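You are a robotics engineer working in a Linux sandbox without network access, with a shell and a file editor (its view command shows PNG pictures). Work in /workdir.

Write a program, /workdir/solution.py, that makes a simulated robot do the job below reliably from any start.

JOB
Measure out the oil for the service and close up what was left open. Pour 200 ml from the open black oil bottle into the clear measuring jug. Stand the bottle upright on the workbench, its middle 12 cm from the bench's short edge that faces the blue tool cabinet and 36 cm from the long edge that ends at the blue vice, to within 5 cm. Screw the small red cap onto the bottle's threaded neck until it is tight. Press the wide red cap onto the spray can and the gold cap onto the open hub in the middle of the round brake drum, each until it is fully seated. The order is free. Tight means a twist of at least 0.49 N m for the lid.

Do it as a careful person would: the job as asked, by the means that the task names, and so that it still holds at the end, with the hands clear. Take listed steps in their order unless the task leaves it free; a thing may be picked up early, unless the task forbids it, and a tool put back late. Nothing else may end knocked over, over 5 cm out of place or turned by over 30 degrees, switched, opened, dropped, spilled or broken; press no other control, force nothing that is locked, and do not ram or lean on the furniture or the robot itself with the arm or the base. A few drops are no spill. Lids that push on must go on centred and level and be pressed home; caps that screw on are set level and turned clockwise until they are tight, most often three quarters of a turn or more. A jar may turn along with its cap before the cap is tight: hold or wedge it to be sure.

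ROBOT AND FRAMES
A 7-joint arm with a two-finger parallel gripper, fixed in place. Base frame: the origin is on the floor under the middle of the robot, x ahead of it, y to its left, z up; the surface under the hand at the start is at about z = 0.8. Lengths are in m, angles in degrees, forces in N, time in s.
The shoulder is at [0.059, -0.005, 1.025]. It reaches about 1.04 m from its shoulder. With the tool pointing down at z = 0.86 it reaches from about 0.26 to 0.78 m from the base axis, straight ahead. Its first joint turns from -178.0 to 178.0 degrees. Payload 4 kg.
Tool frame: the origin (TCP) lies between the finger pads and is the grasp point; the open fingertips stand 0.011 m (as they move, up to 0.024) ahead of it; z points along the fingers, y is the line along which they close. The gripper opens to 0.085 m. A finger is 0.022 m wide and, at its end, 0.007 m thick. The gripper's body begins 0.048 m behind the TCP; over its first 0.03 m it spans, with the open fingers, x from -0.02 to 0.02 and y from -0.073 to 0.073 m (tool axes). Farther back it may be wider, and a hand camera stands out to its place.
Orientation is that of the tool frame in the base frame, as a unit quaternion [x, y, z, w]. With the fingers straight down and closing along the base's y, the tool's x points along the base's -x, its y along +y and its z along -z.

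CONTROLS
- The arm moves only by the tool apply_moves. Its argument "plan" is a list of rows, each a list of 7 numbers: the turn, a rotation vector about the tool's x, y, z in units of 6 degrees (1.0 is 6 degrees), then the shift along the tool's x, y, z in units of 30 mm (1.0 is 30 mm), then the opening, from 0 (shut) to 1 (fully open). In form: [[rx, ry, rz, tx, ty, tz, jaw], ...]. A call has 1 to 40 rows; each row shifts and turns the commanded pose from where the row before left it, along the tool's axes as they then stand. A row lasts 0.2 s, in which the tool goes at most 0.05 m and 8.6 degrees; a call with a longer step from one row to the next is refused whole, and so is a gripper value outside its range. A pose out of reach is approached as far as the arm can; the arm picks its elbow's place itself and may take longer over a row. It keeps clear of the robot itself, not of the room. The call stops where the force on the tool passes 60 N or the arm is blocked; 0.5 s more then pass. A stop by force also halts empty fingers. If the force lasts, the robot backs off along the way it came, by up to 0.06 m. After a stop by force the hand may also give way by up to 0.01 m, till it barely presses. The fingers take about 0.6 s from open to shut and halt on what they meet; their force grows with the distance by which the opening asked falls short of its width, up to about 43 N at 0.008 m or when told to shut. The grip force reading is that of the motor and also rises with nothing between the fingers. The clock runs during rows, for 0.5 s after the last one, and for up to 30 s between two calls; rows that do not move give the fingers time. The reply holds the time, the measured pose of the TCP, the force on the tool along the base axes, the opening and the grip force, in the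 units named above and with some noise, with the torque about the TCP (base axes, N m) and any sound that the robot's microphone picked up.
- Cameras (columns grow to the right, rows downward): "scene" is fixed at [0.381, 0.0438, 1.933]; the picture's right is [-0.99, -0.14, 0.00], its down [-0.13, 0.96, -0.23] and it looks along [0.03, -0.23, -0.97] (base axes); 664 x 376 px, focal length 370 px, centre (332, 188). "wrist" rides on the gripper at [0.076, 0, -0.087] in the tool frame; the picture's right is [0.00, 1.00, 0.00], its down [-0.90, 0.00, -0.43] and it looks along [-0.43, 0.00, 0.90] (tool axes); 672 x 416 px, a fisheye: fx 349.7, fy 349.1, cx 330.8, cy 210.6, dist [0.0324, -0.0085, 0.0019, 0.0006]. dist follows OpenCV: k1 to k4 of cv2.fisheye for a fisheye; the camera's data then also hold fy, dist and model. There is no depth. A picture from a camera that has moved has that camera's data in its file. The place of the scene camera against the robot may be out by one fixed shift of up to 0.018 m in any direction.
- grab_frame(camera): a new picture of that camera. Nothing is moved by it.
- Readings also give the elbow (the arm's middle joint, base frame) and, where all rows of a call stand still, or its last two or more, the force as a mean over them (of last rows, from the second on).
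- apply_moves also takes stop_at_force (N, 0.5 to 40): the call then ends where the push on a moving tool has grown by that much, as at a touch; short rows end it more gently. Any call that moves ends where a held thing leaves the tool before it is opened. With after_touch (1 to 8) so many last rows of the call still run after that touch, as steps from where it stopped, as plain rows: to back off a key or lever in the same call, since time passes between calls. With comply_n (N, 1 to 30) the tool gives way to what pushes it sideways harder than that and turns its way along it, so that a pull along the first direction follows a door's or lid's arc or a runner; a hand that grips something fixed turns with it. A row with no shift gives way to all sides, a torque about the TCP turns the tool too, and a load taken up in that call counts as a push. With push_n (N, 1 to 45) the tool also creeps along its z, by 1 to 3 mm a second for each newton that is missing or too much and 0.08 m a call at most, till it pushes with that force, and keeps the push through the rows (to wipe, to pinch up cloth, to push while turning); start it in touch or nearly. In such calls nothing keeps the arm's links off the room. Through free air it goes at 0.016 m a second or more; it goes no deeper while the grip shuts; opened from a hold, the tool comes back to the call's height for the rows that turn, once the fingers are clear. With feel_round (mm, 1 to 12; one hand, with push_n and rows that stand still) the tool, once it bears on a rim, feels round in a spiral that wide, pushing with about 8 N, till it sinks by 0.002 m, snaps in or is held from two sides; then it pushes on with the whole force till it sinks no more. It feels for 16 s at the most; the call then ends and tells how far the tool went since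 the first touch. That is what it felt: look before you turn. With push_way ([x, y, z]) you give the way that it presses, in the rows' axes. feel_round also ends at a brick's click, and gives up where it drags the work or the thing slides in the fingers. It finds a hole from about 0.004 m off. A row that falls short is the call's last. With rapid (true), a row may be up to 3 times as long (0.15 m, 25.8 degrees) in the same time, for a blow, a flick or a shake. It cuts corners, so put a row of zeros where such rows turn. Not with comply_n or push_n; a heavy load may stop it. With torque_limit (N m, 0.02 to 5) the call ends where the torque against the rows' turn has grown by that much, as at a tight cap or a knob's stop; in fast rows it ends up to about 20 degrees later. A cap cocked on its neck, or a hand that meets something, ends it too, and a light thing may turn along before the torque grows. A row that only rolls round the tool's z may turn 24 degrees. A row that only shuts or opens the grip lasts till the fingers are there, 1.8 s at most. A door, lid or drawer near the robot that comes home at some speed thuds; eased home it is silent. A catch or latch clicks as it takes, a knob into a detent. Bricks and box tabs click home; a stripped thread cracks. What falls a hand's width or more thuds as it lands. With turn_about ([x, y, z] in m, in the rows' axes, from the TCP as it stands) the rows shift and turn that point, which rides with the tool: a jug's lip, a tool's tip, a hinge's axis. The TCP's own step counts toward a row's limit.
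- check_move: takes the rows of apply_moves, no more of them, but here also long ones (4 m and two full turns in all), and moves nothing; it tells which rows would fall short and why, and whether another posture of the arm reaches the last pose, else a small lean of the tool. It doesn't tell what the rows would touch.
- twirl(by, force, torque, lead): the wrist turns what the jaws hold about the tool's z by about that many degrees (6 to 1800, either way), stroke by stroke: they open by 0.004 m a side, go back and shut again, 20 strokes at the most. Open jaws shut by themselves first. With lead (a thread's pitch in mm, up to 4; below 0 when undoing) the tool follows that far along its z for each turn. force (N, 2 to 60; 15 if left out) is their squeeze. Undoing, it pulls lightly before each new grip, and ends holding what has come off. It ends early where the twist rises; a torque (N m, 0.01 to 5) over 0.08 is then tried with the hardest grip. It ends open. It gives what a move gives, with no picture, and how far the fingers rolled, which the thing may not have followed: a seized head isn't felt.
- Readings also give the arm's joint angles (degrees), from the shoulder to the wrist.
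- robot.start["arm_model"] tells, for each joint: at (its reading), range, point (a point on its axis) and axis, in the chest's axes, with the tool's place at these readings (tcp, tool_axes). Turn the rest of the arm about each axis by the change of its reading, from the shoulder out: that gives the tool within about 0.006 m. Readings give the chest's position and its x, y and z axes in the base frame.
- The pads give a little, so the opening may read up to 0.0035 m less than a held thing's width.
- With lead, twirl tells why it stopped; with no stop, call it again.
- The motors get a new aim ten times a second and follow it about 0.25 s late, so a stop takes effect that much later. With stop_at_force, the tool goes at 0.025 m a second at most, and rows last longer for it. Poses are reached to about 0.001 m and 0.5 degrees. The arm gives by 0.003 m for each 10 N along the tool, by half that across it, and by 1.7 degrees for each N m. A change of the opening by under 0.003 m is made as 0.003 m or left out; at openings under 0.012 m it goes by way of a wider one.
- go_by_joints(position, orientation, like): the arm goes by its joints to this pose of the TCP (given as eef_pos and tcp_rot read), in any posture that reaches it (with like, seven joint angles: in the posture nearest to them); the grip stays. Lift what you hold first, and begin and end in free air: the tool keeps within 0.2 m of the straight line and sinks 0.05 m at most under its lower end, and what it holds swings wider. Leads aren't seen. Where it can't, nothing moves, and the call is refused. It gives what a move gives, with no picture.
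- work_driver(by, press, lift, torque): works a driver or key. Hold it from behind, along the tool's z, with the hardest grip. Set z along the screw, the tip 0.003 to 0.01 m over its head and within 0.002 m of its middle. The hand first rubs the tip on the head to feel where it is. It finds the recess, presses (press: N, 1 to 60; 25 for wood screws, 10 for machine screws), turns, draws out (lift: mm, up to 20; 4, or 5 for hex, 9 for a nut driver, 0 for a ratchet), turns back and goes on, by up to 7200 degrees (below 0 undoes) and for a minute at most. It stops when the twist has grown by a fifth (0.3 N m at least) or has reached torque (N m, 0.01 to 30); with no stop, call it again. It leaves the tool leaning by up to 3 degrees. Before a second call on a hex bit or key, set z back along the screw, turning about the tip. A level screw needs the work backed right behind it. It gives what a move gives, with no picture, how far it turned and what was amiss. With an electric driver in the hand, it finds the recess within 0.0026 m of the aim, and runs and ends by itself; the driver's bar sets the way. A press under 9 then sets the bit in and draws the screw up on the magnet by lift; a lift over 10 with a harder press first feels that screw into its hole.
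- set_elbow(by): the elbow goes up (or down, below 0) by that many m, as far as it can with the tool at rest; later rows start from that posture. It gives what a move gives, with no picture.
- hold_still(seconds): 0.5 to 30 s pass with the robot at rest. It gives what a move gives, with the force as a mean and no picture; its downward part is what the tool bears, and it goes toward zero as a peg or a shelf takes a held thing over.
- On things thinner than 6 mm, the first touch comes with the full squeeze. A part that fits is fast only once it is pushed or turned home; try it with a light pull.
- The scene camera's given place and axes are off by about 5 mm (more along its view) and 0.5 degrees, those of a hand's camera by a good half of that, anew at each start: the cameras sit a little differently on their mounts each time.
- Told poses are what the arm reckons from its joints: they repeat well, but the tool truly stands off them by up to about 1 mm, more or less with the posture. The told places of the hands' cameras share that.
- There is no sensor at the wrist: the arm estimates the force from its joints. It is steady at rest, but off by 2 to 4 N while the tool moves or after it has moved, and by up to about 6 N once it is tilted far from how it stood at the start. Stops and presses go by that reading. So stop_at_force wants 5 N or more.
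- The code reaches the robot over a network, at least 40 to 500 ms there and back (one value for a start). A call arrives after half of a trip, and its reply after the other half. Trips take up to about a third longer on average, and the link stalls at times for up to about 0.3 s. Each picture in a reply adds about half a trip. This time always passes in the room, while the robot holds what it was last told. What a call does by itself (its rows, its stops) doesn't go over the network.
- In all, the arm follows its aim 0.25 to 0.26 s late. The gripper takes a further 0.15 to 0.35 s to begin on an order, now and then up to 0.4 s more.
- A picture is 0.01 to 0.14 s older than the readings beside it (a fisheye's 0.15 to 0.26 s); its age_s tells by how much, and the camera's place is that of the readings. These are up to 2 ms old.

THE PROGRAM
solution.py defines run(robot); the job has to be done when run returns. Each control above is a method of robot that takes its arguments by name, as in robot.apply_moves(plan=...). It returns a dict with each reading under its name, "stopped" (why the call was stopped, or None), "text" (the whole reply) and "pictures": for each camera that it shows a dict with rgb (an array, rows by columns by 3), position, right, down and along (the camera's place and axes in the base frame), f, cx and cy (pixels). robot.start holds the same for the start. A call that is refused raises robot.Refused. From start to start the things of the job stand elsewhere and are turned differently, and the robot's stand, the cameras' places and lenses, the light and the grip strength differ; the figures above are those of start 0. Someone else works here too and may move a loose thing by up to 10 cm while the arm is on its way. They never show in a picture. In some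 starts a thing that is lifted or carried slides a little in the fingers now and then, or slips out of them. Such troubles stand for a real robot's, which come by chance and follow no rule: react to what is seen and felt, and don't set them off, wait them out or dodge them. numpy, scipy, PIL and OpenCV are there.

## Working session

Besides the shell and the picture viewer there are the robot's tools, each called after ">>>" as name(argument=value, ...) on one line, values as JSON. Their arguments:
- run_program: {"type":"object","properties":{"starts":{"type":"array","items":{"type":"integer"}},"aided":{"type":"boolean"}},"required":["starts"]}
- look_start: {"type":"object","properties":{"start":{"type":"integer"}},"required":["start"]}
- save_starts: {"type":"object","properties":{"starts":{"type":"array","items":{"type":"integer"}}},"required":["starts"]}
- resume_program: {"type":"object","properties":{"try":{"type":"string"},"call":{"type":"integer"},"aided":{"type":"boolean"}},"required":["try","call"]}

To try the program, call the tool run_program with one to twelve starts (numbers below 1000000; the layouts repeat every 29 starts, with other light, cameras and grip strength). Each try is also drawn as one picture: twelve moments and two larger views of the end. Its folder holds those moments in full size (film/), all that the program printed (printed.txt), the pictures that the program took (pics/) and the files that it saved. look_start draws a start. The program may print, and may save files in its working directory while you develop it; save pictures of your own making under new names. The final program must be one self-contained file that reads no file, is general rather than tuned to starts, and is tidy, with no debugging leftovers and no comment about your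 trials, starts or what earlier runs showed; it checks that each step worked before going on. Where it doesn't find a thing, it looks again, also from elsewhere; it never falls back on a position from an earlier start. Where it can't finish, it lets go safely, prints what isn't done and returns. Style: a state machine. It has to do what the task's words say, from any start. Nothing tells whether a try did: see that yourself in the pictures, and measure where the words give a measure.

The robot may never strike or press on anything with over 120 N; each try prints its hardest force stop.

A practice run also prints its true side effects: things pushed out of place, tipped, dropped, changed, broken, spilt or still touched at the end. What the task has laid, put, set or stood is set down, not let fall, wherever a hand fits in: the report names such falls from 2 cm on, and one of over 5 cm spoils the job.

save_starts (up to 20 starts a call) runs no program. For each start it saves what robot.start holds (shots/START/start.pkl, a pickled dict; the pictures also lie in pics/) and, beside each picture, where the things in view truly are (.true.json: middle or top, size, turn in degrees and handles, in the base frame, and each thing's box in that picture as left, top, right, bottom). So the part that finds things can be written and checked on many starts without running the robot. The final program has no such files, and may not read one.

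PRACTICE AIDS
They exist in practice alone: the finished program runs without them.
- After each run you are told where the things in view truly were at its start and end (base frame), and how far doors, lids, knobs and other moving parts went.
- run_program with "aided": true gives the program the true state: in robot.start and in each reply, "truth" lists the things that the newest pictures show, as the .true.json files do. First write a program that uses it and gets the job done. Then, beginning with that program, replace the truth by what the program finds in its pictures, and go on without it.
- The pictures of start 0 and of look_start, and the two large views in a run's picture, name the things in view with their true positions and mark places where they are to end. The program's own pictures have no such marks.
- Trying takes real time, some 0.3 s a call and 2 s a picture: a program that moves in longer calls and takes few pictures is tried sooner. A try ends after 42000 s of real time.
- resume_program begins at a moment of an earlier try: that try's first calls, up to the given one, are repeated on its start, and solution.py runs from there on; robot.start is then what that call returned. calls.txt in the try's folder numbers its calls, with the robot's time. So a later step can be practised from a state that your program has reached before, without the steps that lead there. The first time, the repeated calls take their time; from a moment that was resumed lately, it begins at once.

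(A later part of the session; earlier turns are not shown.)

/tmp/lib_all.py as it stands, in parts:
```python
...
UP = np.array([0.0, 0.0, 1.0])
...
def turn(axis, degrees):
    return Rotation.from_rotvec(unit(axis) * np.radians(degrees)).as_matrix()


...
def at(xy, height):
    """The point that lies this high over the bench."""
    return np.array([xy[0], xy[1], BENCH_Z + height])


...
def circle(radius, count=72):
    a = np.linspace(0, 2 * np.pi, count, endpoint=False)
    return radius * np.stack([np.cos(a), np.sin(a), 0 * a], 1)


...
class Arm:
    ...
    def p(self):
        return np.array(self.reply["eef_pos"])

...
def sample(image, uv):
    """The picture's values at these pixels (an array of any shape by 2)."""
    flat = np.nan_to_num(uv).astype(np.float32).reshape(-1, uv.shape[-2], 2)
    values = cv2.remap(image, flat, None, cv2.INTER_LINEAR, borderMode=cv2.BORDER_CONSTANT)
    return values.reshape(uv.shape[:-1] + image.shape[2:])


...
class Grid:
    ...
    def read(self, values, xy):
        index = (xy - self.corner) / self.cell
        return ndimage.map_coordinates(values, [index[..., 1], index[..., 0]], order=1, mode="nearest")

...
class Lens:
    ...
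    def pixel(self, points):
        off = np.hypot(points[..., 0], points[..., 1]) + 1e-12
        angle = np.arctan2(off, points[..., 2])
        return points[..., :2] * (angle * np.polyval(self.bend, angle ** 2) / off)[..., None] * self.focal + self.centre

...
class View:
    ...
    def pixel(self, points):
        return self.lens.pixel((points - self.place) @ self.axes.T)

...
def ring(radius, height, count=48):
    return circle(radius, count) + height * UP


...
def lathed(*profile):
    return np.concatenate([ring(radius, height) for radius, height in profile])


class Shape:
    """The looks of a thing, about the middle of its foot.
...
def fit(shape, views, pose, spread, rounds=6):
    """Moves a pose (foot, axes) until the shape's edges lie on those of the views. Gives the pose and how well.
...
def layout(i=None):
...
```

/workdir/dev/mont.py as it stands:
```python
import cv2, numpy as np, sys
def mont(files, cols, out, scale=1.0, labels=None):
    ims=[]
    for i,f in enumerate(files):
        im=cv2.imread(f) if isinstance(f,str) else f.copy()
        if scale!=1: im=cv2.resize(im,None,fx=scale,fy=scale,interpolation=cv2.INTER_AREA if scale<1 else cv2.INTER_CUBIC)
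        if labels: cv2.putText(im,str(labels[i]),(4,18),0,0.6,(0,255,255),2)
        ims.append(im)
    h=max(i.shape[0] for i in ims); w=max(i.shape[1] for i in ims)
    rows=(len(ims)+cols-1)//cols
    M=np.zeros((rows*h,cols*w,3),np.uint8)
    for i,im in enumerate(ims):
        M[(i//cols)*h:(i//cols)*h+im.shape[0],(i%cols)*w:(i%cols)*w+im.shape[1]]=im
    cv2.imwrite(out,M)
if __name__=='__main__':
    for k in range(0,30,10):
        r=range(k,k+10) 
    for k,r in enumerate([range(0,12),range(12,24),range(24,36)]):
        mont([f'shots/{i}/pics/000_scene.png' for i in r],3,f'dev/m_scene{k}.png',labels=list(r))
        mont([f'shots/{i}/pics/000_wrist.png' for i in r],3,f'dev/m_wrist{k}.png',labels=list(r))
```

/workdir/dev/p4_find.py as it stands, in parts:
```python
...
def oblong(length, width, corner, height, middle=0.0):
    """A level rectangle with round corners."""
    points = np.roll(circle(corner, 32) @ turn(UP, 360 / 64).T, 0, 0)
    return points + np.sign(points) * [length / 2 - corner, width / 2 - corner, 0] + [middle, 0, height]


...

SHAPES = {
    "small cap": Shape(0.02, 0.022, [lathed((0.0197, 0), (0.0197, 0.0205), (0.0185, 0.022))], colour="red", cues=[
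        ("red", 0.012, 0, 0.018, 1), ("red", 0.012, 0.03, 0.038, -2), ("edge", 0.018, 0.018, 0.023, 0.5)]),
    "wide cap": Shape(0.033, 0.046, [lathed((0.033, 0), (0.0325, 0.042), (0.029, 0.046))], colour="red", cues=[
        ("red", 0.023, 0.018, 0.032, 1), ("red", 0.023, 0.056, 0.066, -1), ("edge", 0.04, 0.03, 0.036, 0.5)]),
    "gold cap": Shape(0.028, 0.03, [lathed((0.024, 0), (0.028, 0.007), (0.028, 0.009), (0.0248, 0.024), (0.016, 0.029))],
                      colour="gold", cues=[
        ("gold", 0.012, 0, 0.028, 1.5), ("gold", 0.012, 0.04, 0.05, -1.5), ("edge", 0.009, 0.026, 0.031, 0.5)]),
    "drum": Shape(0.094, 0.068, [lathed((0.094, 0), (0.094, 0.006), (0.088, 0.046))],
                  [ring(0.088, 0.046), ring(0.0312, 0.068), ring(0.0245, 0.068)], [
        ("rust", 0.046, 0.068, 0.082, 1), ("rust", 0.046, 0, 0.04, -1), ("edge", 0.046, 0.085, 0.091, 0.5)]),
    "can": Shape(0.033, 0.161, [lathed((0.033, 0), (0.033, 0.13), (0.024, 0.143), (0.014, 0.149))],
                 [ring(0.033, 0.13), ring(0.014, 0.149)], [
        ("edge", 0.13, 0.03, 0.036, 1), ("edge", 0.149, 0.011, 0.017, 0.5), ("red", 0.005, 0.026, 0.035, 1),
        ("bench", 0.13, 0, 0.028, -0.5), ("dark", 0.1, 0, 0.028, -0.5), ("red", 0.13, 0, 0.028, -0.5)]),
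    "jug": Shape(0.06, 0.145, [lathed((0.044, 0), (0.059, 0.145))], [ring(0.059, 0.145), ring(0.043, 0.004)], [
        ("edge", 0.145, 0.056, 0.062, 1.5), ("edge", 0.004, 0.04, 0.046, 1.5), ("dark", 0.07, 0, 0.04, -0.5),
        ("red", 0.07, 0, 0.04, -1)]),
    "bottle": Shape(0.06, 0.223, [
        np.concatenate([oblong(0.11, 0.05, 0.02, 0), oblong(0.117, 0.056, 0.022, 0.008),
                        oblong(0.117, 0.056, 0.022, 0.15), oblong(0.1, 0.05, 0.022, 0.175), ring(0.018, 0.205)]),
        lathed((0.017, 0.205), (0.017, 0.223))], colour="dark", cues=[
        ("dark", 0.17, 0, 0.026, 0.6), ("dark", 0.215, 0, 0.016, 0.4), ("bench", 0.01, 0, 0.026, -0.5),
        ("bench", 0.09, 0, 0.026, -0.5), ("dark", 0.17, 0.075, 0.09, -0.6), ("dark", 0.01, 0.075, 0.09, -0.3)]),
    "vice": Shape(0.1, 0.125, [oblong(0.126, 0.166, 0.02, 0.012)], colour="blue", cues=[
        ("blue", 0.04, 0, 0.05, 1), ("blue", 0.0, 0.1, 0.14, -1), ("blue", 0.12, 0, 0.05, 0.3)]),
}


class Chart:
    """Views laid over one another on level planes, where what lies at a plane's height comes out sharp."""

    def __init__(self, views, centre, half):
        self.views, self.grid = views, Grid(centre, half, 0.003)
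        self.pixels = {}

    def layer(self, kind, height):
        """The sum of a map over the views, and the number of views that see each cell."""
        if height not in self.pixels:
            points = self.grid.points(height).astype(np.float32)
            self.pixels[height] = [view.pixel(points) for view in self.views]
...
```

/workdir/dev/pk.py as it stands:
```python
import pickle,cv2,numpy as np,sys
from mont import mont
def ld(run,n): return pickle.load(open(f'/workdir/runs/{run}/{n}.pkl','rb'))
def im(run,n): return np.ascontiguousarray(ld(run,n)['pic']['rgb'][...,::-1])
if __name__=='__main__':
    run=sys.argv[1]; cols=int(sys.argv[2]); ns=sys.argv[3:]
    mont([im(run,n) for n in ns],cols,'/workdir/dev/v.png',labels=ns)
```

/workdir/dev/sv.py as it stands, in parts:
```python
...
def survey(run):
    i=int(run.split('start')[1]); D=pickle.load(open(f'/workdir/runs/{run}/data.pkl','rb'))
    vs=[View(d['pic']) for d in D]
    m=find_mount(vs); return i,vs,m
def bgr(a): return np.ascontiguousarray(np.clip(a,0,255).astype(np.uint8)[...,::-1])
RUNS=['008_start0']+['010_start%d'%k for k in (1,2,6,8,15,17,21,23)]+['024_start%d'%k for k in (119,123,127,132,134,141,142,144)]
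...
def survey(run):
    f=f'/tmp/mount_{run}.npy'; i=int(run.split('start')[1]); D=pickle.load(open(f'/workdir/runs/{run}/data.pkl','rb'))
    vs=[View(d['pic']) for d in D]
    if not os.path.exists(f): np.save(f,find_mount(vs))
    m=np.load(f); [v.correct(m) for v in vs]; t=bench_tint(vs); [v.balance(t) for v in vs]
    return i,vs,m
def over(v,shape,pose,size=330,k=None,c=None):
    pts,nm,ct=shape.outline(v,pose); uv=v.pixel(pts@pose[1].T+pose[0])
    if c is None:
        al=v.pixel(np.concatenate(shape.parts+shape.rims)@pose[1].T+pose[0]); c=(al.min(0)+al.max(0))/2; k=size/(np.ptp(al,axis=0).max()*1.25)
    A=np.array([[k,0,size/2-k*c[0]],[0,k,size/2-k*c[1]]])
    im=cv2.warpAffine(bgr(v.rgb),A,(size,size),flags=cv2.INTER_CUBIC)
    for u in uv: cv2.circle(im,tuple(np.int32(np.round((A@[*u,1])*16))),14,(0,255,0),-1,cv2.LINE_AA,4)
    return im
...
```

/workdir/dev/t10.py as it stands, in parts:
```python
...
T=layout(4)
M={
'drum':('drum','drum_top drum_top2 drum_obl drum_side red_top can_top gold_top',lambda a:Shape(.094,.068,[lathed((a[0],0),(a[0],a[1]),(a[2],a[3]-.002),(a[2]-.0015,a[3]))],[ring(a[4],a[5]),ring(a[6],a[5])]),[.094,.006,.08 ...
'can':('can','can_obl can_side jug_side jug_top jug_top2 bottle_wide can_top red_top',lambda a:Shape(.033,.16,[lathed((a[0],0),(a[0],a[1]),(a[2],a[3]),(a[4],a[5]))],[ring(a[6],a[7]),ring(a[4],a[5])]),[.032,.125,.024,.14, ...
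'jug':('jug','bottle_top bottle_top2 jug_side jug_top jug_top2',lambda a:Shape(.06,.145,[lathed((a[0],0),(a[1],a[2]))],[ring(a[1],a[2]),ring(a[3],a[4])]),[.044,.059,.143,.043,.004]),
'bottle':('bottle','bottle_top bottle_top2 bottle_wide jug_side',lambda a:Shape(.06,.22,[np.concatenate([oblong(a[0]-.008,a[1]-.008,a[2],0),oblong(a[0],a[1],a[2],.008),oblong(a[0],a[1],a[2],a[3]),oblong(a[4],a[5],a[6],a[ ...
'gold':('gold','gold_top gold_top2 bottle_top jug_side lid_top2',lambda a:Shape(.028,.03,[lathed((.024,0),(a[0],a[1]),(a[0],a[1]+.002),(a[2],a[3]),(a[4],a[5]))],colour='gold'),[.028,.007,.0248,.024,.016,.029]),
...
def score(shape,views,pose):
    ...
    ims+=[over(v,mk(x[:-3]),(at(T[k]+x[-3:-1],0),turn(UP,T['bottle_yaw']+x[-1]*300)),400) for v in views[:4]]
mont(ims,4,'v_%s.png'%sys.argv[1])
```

View /workdir/dev/v.png

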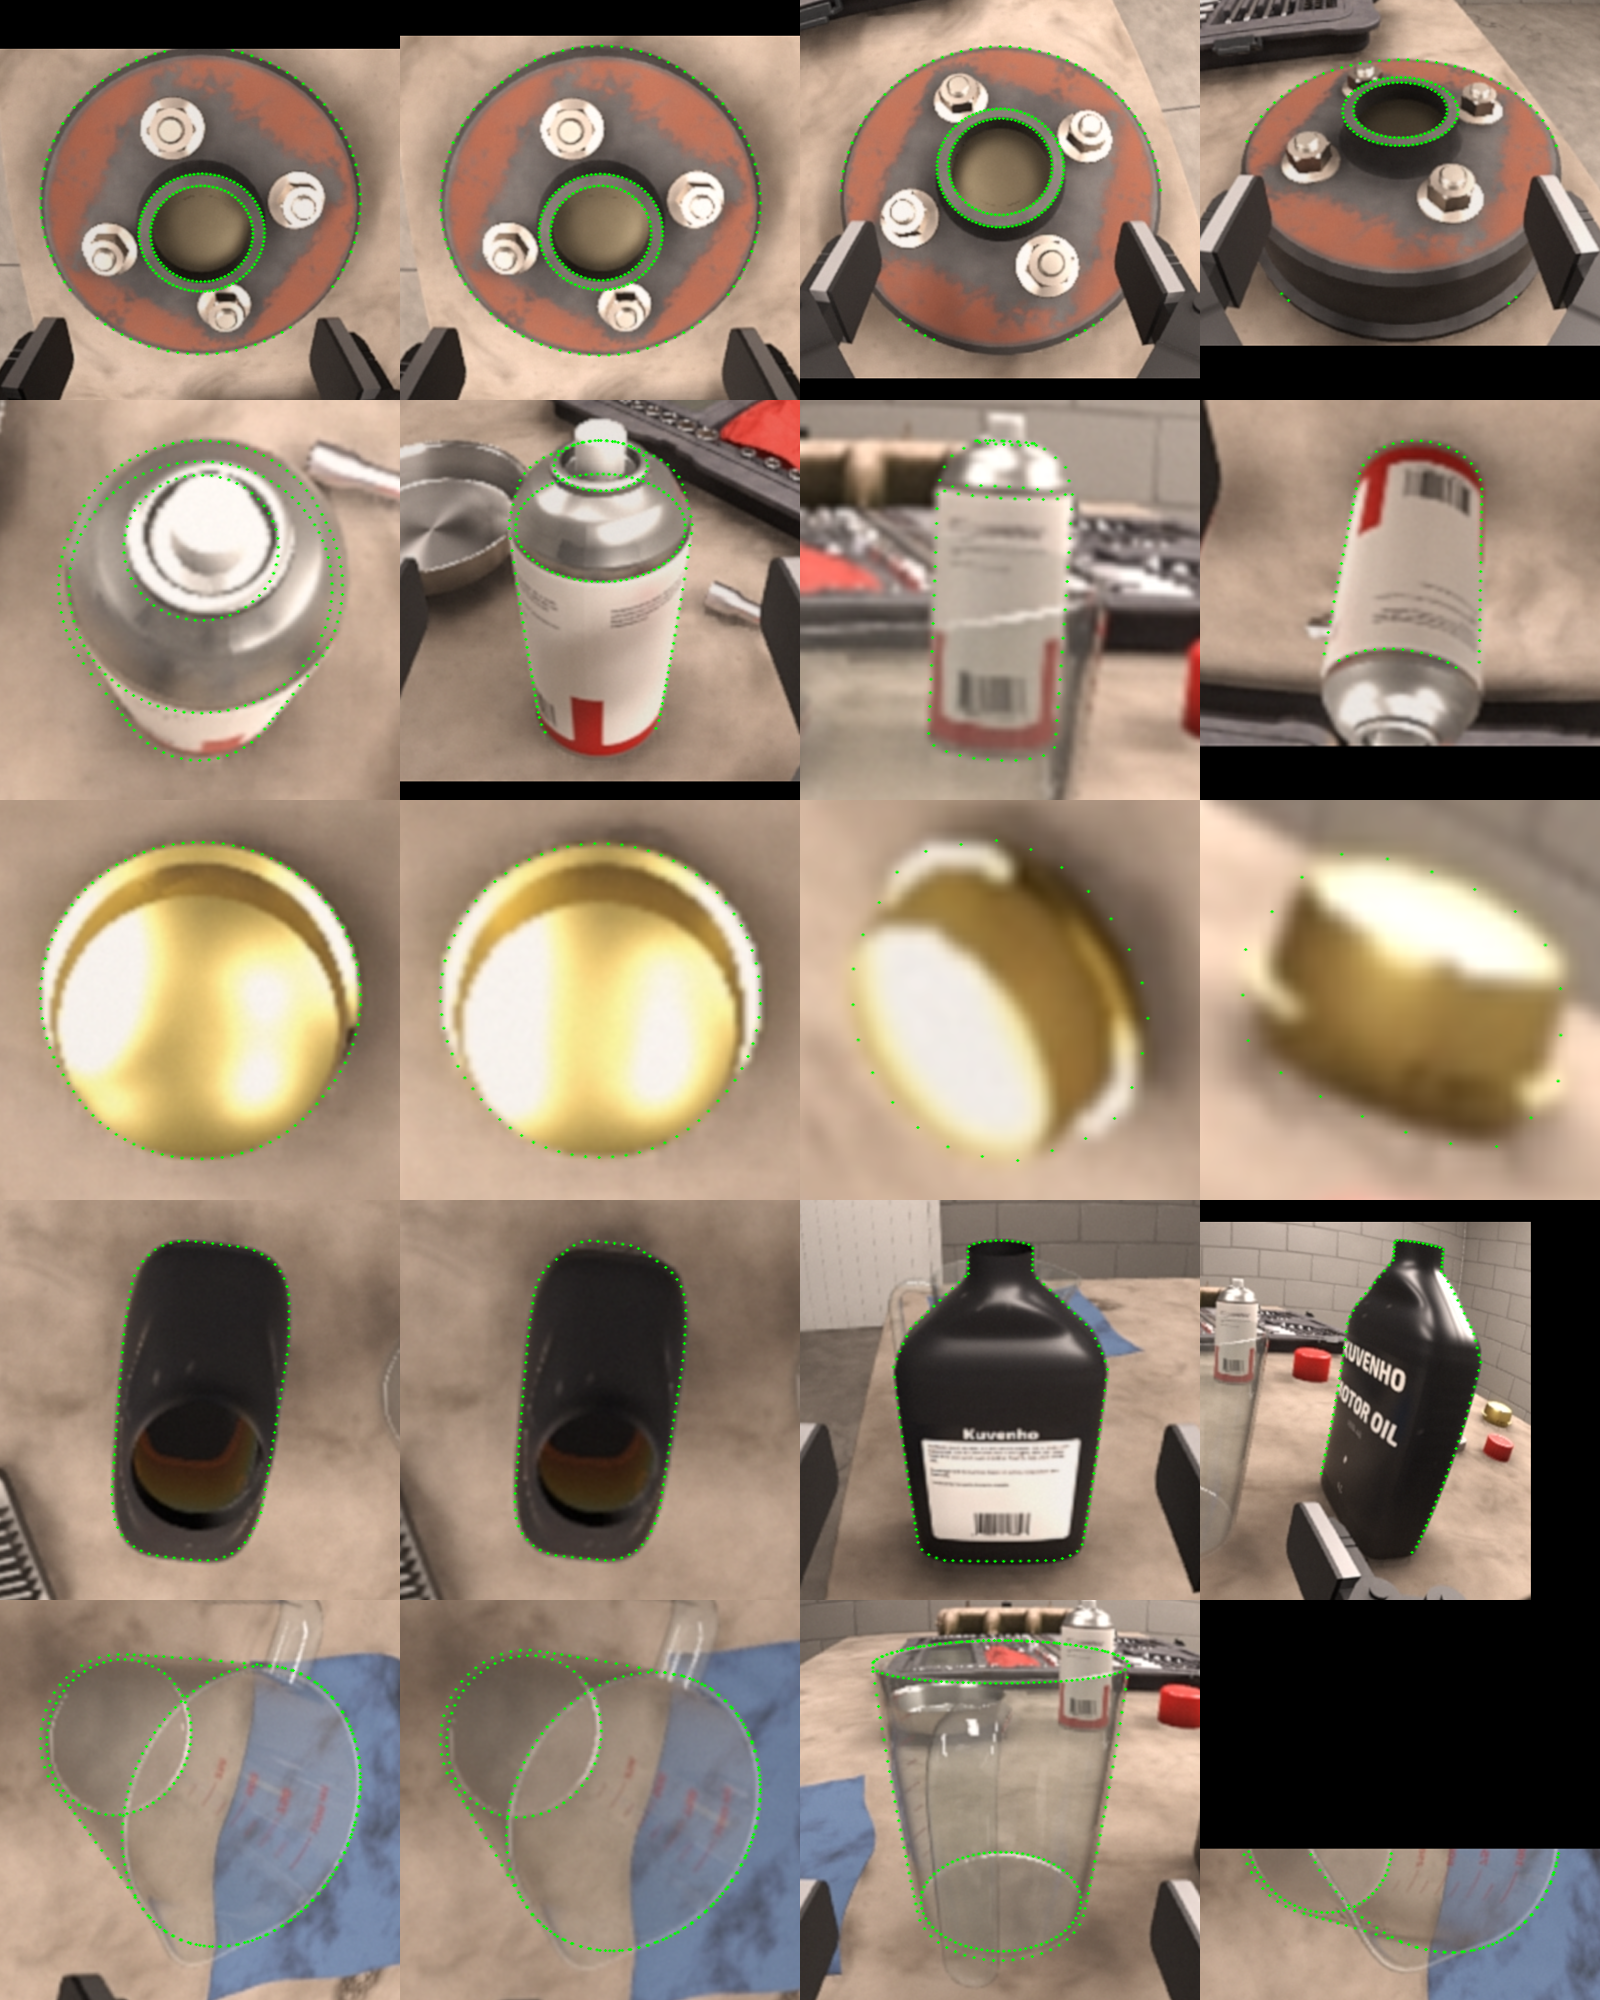

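```bash
cd /workdir/dev && cat > t11.py <<'E'
src=open('t10.py').read(); exec(src[:src.index('ims=[]')])
M['can']=('can','can_obl can_side jug_top jug_top2 can_top red_top',lambda a:Shape(.033,.16,[lathed((a[0],0),(a[0],a[1]-.004),(a[6],a[1]),(a[2],a[3]),(a[4],a[5]))],[ring(a[6],a[1]),ring(a[4],a[5])]),[.0305,.125,.025,.139,.015,.147,.031])
M['jug']=('jug','bottle_top bottle_top2 jug_side jug_top jug_top2',lambda a:Shape(.06,.145,[lathed((a[0],0.002),(a[1]-a[5],a[2]-.004),(a[1],a[2]))],[ring(a[1],a[2]),ring(a[3],a[4])]),[.048,.0595,.144,.046,.004,.001])
n=sys.argv[1]; k,names,mk,a0=M[n]
sets=[([V[x] for x in names.split()],T[k].copy())]
for run in RUNS[1::2]:
    i,vs,m=survey(run); c=layout(i)[k]
    sets.append(([v for v in vs if sample(v.free,v.pixel(np.array([[at(c,0),at(c,.15)]]))).min()>0.9],c))
x=np.array(a0); rng=np.random.default_rng(0)
for rnd in range(4):
    P=[fit(mk(x),vw,(at(c,0),np.eye(3)),np.array([.004,.004,0,0,0,0]))[0] for vw,c in sets]
    f=lambda x:sum(score(mk(x),vw,p)*(3 if j==0 else 1) for j,((vw,c),p) in enumerate(zip(sets,P)))/(len(sets)+2); b=f(x)
    for it in range(120):
        y=x+rng.normal(0,1,len(x))*rng.choice([.0003,.001,.002])*(rng.random(len(x))<0.4); s=f(y)
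        if s>b: x,b=y,s
    print(n,round(b,3),x.round(4).tolist())
print([((p[0][:2]-c)*1000).round(1).tolist() for p,(vw,c) in zip(P,sets)])
mont([over(v,mk(x),P[0],400) for v in sets[0][0][:3]]+[over(sets[j][0][0],mk(x),P[j],400) for j in range(1,6)],4,'v_%s.png'%n)
E
python3 t11.py can & python3 t11.py jug; wait; python3 -c "
import cv2,numpy as np
cv2.imwrite('v.png',np.vstack([cv2.imread('v_can.png'),cv2.imread('v_jug.png')]))"
```

```text
can 0.549 [0.0319, 0.1258, 0.0251, 0.1415, 0.016, 0.1491, 0.0318]
can 0.579 [0.0323, 0.1264, 0.0244, 0.1429, 0.0161, 0.149, 0.0319]
can 0.58 [0.0323, 0.1265, 0.0244, 0.1427, 0.016, 0.149, 0.0319]
can 0.58 [0.0323, 0.1265, 0.0245, 0.1426, 0.016, 0.149, 0.0319]
[[0.2, -1.9], [0.9, 1.0], [-1.2, -0.1], [-1.4, 0.0], [0.8, -0.0], [0.7, -0.4], [0.3, -2.2], [-1.2, 0.7], [0.2, -0.2]]
jug 0.426 [0.0507, 0.0592, 0.144, 0.0473, 0.005, 0.0026]
jug 0.438 [0.0508, 0.0592, 0.1441, 0.0474, 0.005, 0.0025]
jug 0.439 [0.0508, 0.0592, 0.1442, 0.0475, 0.0047, 0.003]
jug 0.44 [0.0507, 0.0592, 0.1442, 0.0478, 0.0044, 0.0035]
[[2.2, 1.0], [2.9, -1.2], [-2.7, -1.2], [-1.9, -0.6], [-1.2, 1.5], [0.2, 1.3], [-1.7, -0.3], [-2.3, -1.3], [0.8, -2.1]]
```

View /workdir/dev/v.png

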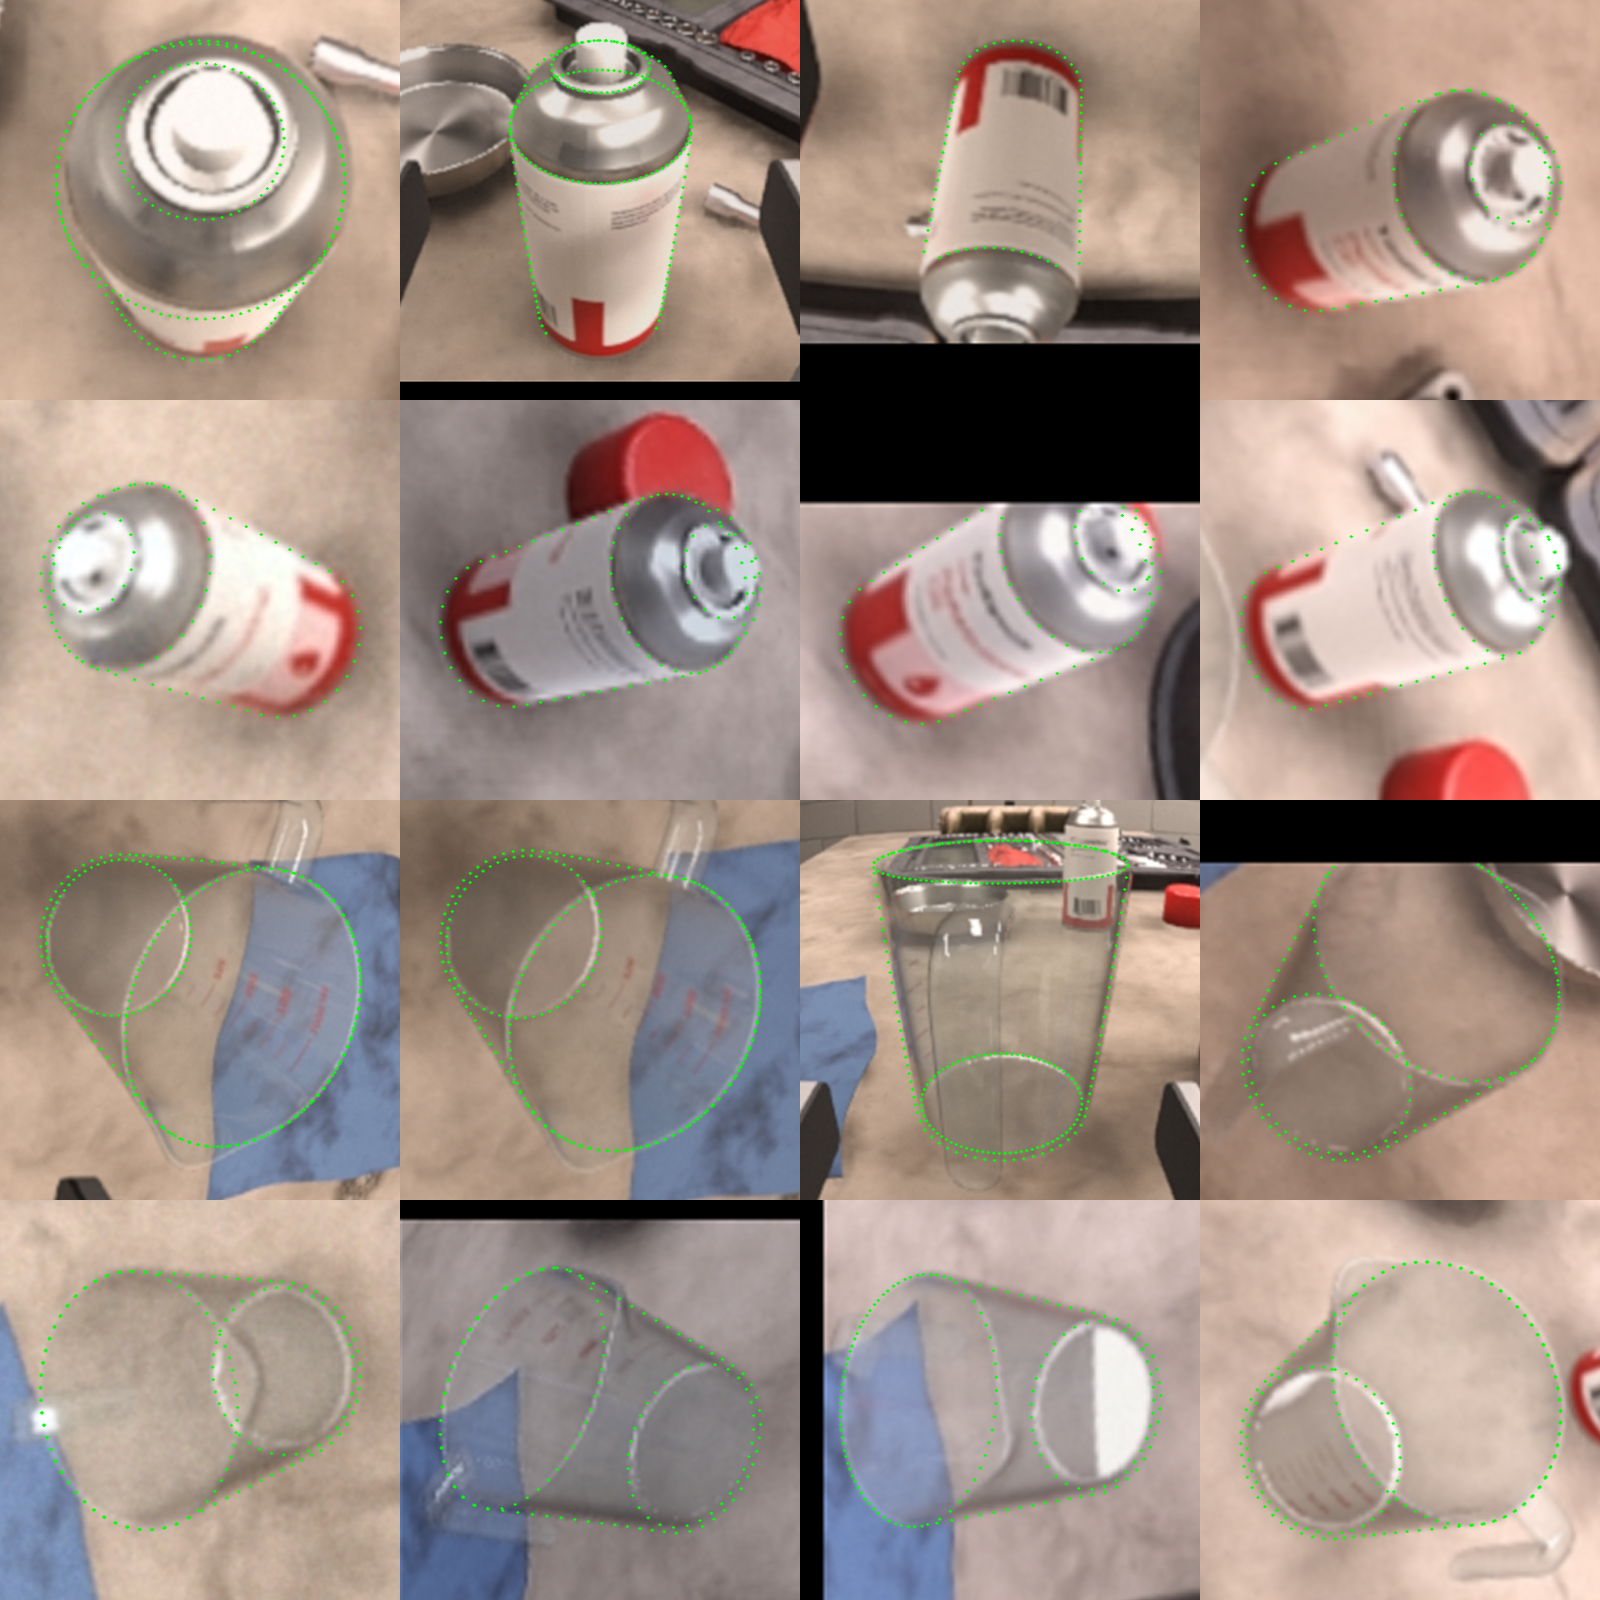

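```bash
cd /workdir/dev && python3 - <<'E'
s=open('p4_find.py').read()
a=s.index('SHAPES = {'); b=s.index('class Chart')
s=s[:a]+'''SHAPES = {
    "small cap": Shape(
        0.02, 0.022, [lathed((0.0197, 0), (0.0197, 0.0195), (0.0185, 0.021))], [],
        [("red", 0.012, 0, 0.018, 1), ("red", 0.012, 0.03, 0.038, -2), ("edge", 0.018, 0.018, 0.023, 0.5)], "red"),
    "wide cap": Shape(
        0.033, 0.046, [lathed((0.0322, 0), (0.0317, 0.042), (0.0287, 0.045))], [],
        [("red", 0.023, 0.018, 0.032, 1), ("red", 0.023, 0.056, 0.066, -1), ("edge", 0.04, 0.03, 0.036, 0.5)], "red"),
    "gold cap": Shape(
        0.028, 0.03, [lathed((0.024, 0), (0.028, 0.009), (0.028, 0.011), (0.0238, 0.024), (0.0187, 0.03))], [],
        [("gold", 0.012, 0, 0.028, 1.5), ("gold", 0.012, 0.04, 0.05, -1.5), ("edge", 0.012, 0.026, 0.031, 0.5)],
        "gold"),
    "drum": Shape(
        0.094, 0.068, [lathed((0.0933, 0), (0.0933, 0.0076), (0.0866, 0.0465), (0.0851, 0.0485))],
        [ring(0.0291, 0.0677), ring(0.0237, 0.0677)],
        [("rust", 0.048, 0.068, 0.082, 1), ("rust", 0.048, 0, 0.04, -1), ("edge", 0.048, 0.083, 0.089, 0.5)]),
    "can": Shape(
        0.033, 0.161, [lathed((0.0323, 0), (0.0321, 0.1265), (0.0245, 0.1426), (0.016, 0.149))],
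        [ring(0.0319, 0.1265), ring(0.016, 0.149)],
        [("edge", 0.127, 0.029, 0.035, 1), ("edge", 0.149, 0.013, 0.019, 0.5), ("red", 0.004, 0.026, 0.035, 0.6),
         ("red", 0.04, 0, 0.028, -0.5), ("bench", 0.127, 0, 0.028, -0.5), ("dark", 0.127, 0, 0.028, -0.5),
         ("red", 0.127, 0, 0.028, -0.5)]),
    "jug": Shape(
        0.06, 0.145, [lathed((0.0507, 0.002), (0.056, 0.14), (0.0592, 0.144))],
        [ring(0.0592, 0.144), ring(0.0478, 0.0044)],
        [("edge", 0.144, 0.056, 0.062, 1.5), ("edge", 0.004, 0.045, 0.052, 1.5), ("dark", 0.127, 0, 0.04, -0.5),
         ("red", 0.127, 0, 0.04, -1)]),
    "bottle": Shape(
        0.06, 0.223,
        [np.concatenate([oblong(0.1095, 0.046, 0.0186, 0), oblong(0.1175, 0.054, 0.0186, 0.008),
                         oblong(0.1175, 0.054, 0.0186, 0.147), oblong(0.1017, 0.0524, 0.0242, 0.1626),
                         ring(0.0185, 0.194)]), lathed((0.0165, 0.194), (0.0165, 0.21))], [],
        [("dark", 0.16, 0, 0.026, 0.6), ("dark", 0.2, 0, 0.016, 0.4), ("bench", 0.012, 0, 0.026, -0.5),
         ("bench", 0.09, 0, 0.026, -0.5), ("dark", 0.16, 0.075, 0.09, -0.6), ("dark", 0.012, 0.075, 0.09, -0.3)],
        "dark"),
    "vice": Shape(
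        0.1, 0.125, [np.concatenate([oblong(0.126, 0.166, 0.02, 0), oblong(0.126, 0.166, 0.02, 0.012)])], [],
        [("blue", 0.04, 0, 0.05, 1), ("blue", 0.0, 0.1, 0.14, -1), ("blue", 0.127, 0, 0.05, 0.3)], "blue"),
}


'''+s[b:]
s=s.replace("    points = np.roll(circle(corner, 32) @ turn(UP, 360 / 64).T, 0, 0)","    points = circle(corner, 32) @ turn(UP, 360 / 64)")
open('p4_find.py','w').write(s)
E
ls ../runs/006* ../runs/007* | head -60
cat > t12.py <<'E'
src=open('t10.py').read(); exec(src[:src.index('M={')])
views=[V[x] for x in 'bottle_top bottle_top2 jug_top2'.split()]
pose,q=fit(SHAPES['jug'],views+[V['jug_side']],(at(T['jug'],0),np.eye(3)),np.array([.004,.004,0,0,0,0]))
ims=[]
for v in views:
    h=np.arange(0.145,0,-0.00025)[:,None]; a=np.radians(T['jug_yaw']+np.arange(-180,180,0.25))[None]
    r=0.0507+h*0.0385
    P=pose[0]+np.stack([r*np.cos(a),r*np.sin(a),h+0*a],-1); im=bgr(sample(v.rgb,v.pixel(P)))
    for k in range(0,145,10): cv2.putText(im,str(k),(0,int((0.145-k/1000)/0.00025)+4),0,0.4,(0,255,255)); im[min(579,int((0.145-k/1000)/0.00025)),30:60]=(0,255,255)
    red=sample(v.colours[...,0],v.pixel(P)); ims.append(im); np.save('/tmp/red%d.npy'%len(ims),red)
cv2.imwrite('v.png',np.vstack(ims))
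E
python3 t12.py
```

```text
../runs/006_start4:
back.pkl
calls.txt
done.pkl
film
film.png
jug1.pkl
jug2.pkl
lift.pkl
low.pkl
over.pkl
over_s.pkl
pics
pre.pkl
printed.txt
s43.pkl
s46.pkl
s49.pkl
s52.pkl
s55.pkl
s58.pkl
s61.pkl
s64.pkl
s67.pkl
s70.pkl
s73.pkl
s76.pkl
s79.pkl
s82.pkl
s85.pkl
shut.pkl
solution.py
tilted.pkl
up.pkl

../runs/007_start4:
back.pkl
calls.txt
done.pkl
film
film.png
jug1.pkl
jug2.pkl
pics
printed.txt
s85.pkl
s88.pkl
s91.pkl
solution.py
top0.pkl
top1.pkl
top2.pkl
top3.pkl
```

View /workdir/dev/v.png

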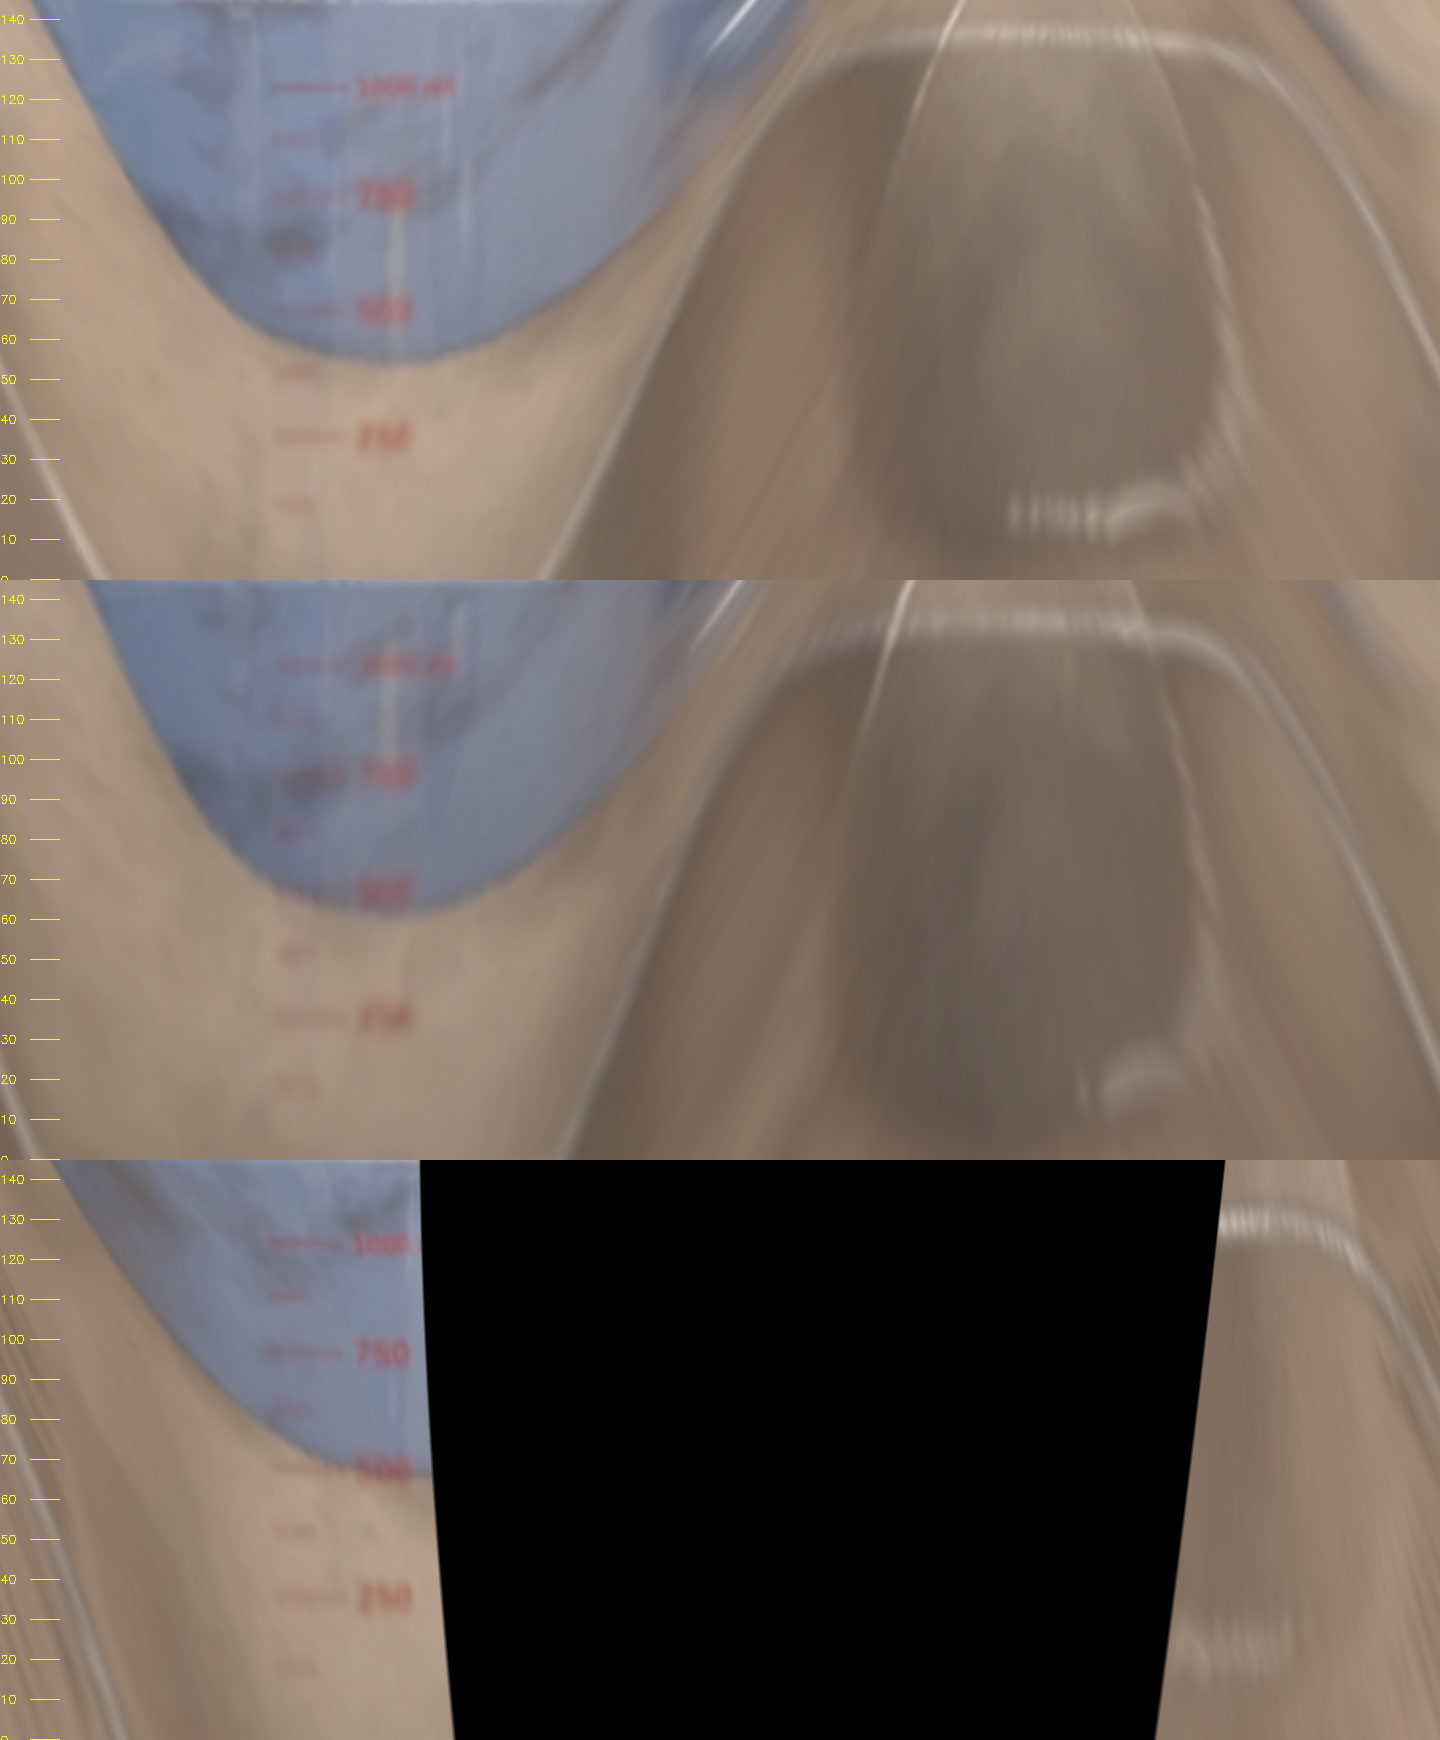

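```bash
cd /workdir/dev && python3 pk.py 007_start4 3 back jug1 jug2 top0 top1 top2 top3 done s88 && cp v.png v2.png; python3 pk.py 006_start4 3 pre shut lift over up back jug1 jug2 s85;  python3 -c "
import cv2,numpy as np
cv2.imwrite('v.png',np.vstack([cv2.imread('v2.png'),cv2.imread('v.png')[:832]]))"; cat ../runs/007_start4/solution.py | tail -45
```

```text
        return np.degrees(q[np.argmin(c)])
def rot(axis,deg): return Rot.from_rotvec(unit(axis)*np.radians(deg)).as_matrix()
def lean(az,pitch):
    a,e=np.radians(az),np.radians(pitch)
    return frame([np.cos(a)*np.cos(e),np.sin(a)*np.cos(e),-np.sin(e)],[np.cos(a)*np.sin(e),np.sin(a)*np.sin(e),np.cos(e)])
def run(robot):
    a=A(robot); K=Kin(pickle.load(open('/workdir/shots/4/start.pkl','rb')))
    def go(p,R,tag='',q=None):
        p=np.array(p,float); q=K.solve(p,R) if q is None else q; print(tag,'plan',None if q is None else np.round(q,1))
        if q is None: return False
        try: a.joints(p,R,q)
        except robot.Refused as e: print('refused',e); return False
        a.show('  at'); return True
    def bt(r):
        for t in r.get('truth') or []:
            if 'bottle' in t['name'] or 'jug' in t['name']: print('   ',{k:v for k,v in t.items() if k not in('size','box')})
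    B=np.array([.354,.281,0.8]); J=np.array([.357,.444,0.8]); az=-7
    u=np.array([np.cos(np.radians(az)),np.sin(np.radians(az)),0]); Z=np.array([0,0,1.])
    def pose(psi,th,side):
        # bottle frame: u forward, v left, w up; tips toward -side*v
        Rb=rot(Z,psi)@rot([1,0,0],side*th)
        way=rot(Z,psi)@np.array([0,-side,0.])
        lipb=np.array([0,-side*0.016,0.223])
        h=np.interp(th,[0,30,50,70,100],[0.25,0.19,0.125,0.07,0.05])
        back=np.interp(th,[0,30,50,100],[0.12,0.05,0.015,0.015])
        lip=J+Z*(0.145+h*(1 if th>0 else 1))-way*back
        return lip+Rb@(np.array([-0.03,0,0.11])-lipb),Rb@lean(0,20)
    R=lean(az,20); g=B-0.03*u+0.11*Z; pre=g-0.06*R[:,2]
    psi=25; side=-1; a.jaw=0; a.show('begin'); print(list(robot.start))
    for th,n in ((85,24),(88,20),(91,16)):
        a.follow([pose(psi,th,side)]); out=[(a.last['time'],a.last['force'][2])]
        for k in range(n):
            a.hold(0.5 if k<8 else 1.5); out.append((a.last['time'],a.last['mean force'][2],a.last['torque'][0]))
            if 'sound' in a.last['text'] : print(a.last['text'])
        print(th,out); a.snap(f's{th}','scene')
    a.follow([pose(psi,t,side) for t in range(85,-1,-3)]); a.show('back'); bt(a.snap('back'))
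    a.move(g+0.2*Z,R,step=0.02,turn=4); a.move(g+0.01*Z,R,step=0.02); 
    a.move(g-0.01*Z,R,step=0.002,stop_at_force=6); a.show('down'); a.grip(1); a.move(pre,R); bt(a.snap('done'))
    a.move(pre+[0,0,0.2],R); a.move(pre+[0,0.17,0.2],R)
    a.move(*look_pose(J+[0,0,0.05],0.24,-5,28)); a.hold(0.5); a.snap('jug1'); a.show('j1')
    a.move(*look_pose(J+[0,0,0.07],0.22,-35,28)); a.hold(0.5); a.snap('jug2'); a.show('j2')
    a.move(a.p+[0,0,0.25]); 
    go([0.35,0.45,1.2],lean(50,50))
    for i,(d,azi,el) in enumerate(((0.25,60,75),(0.2,70,62),(0.25,20,65),(0.3,60,95))):
        go(*look_pose(J+[0,0,0.09],d,azi,el)); a.hold(0.5); a.snap(f'top{i}')
```

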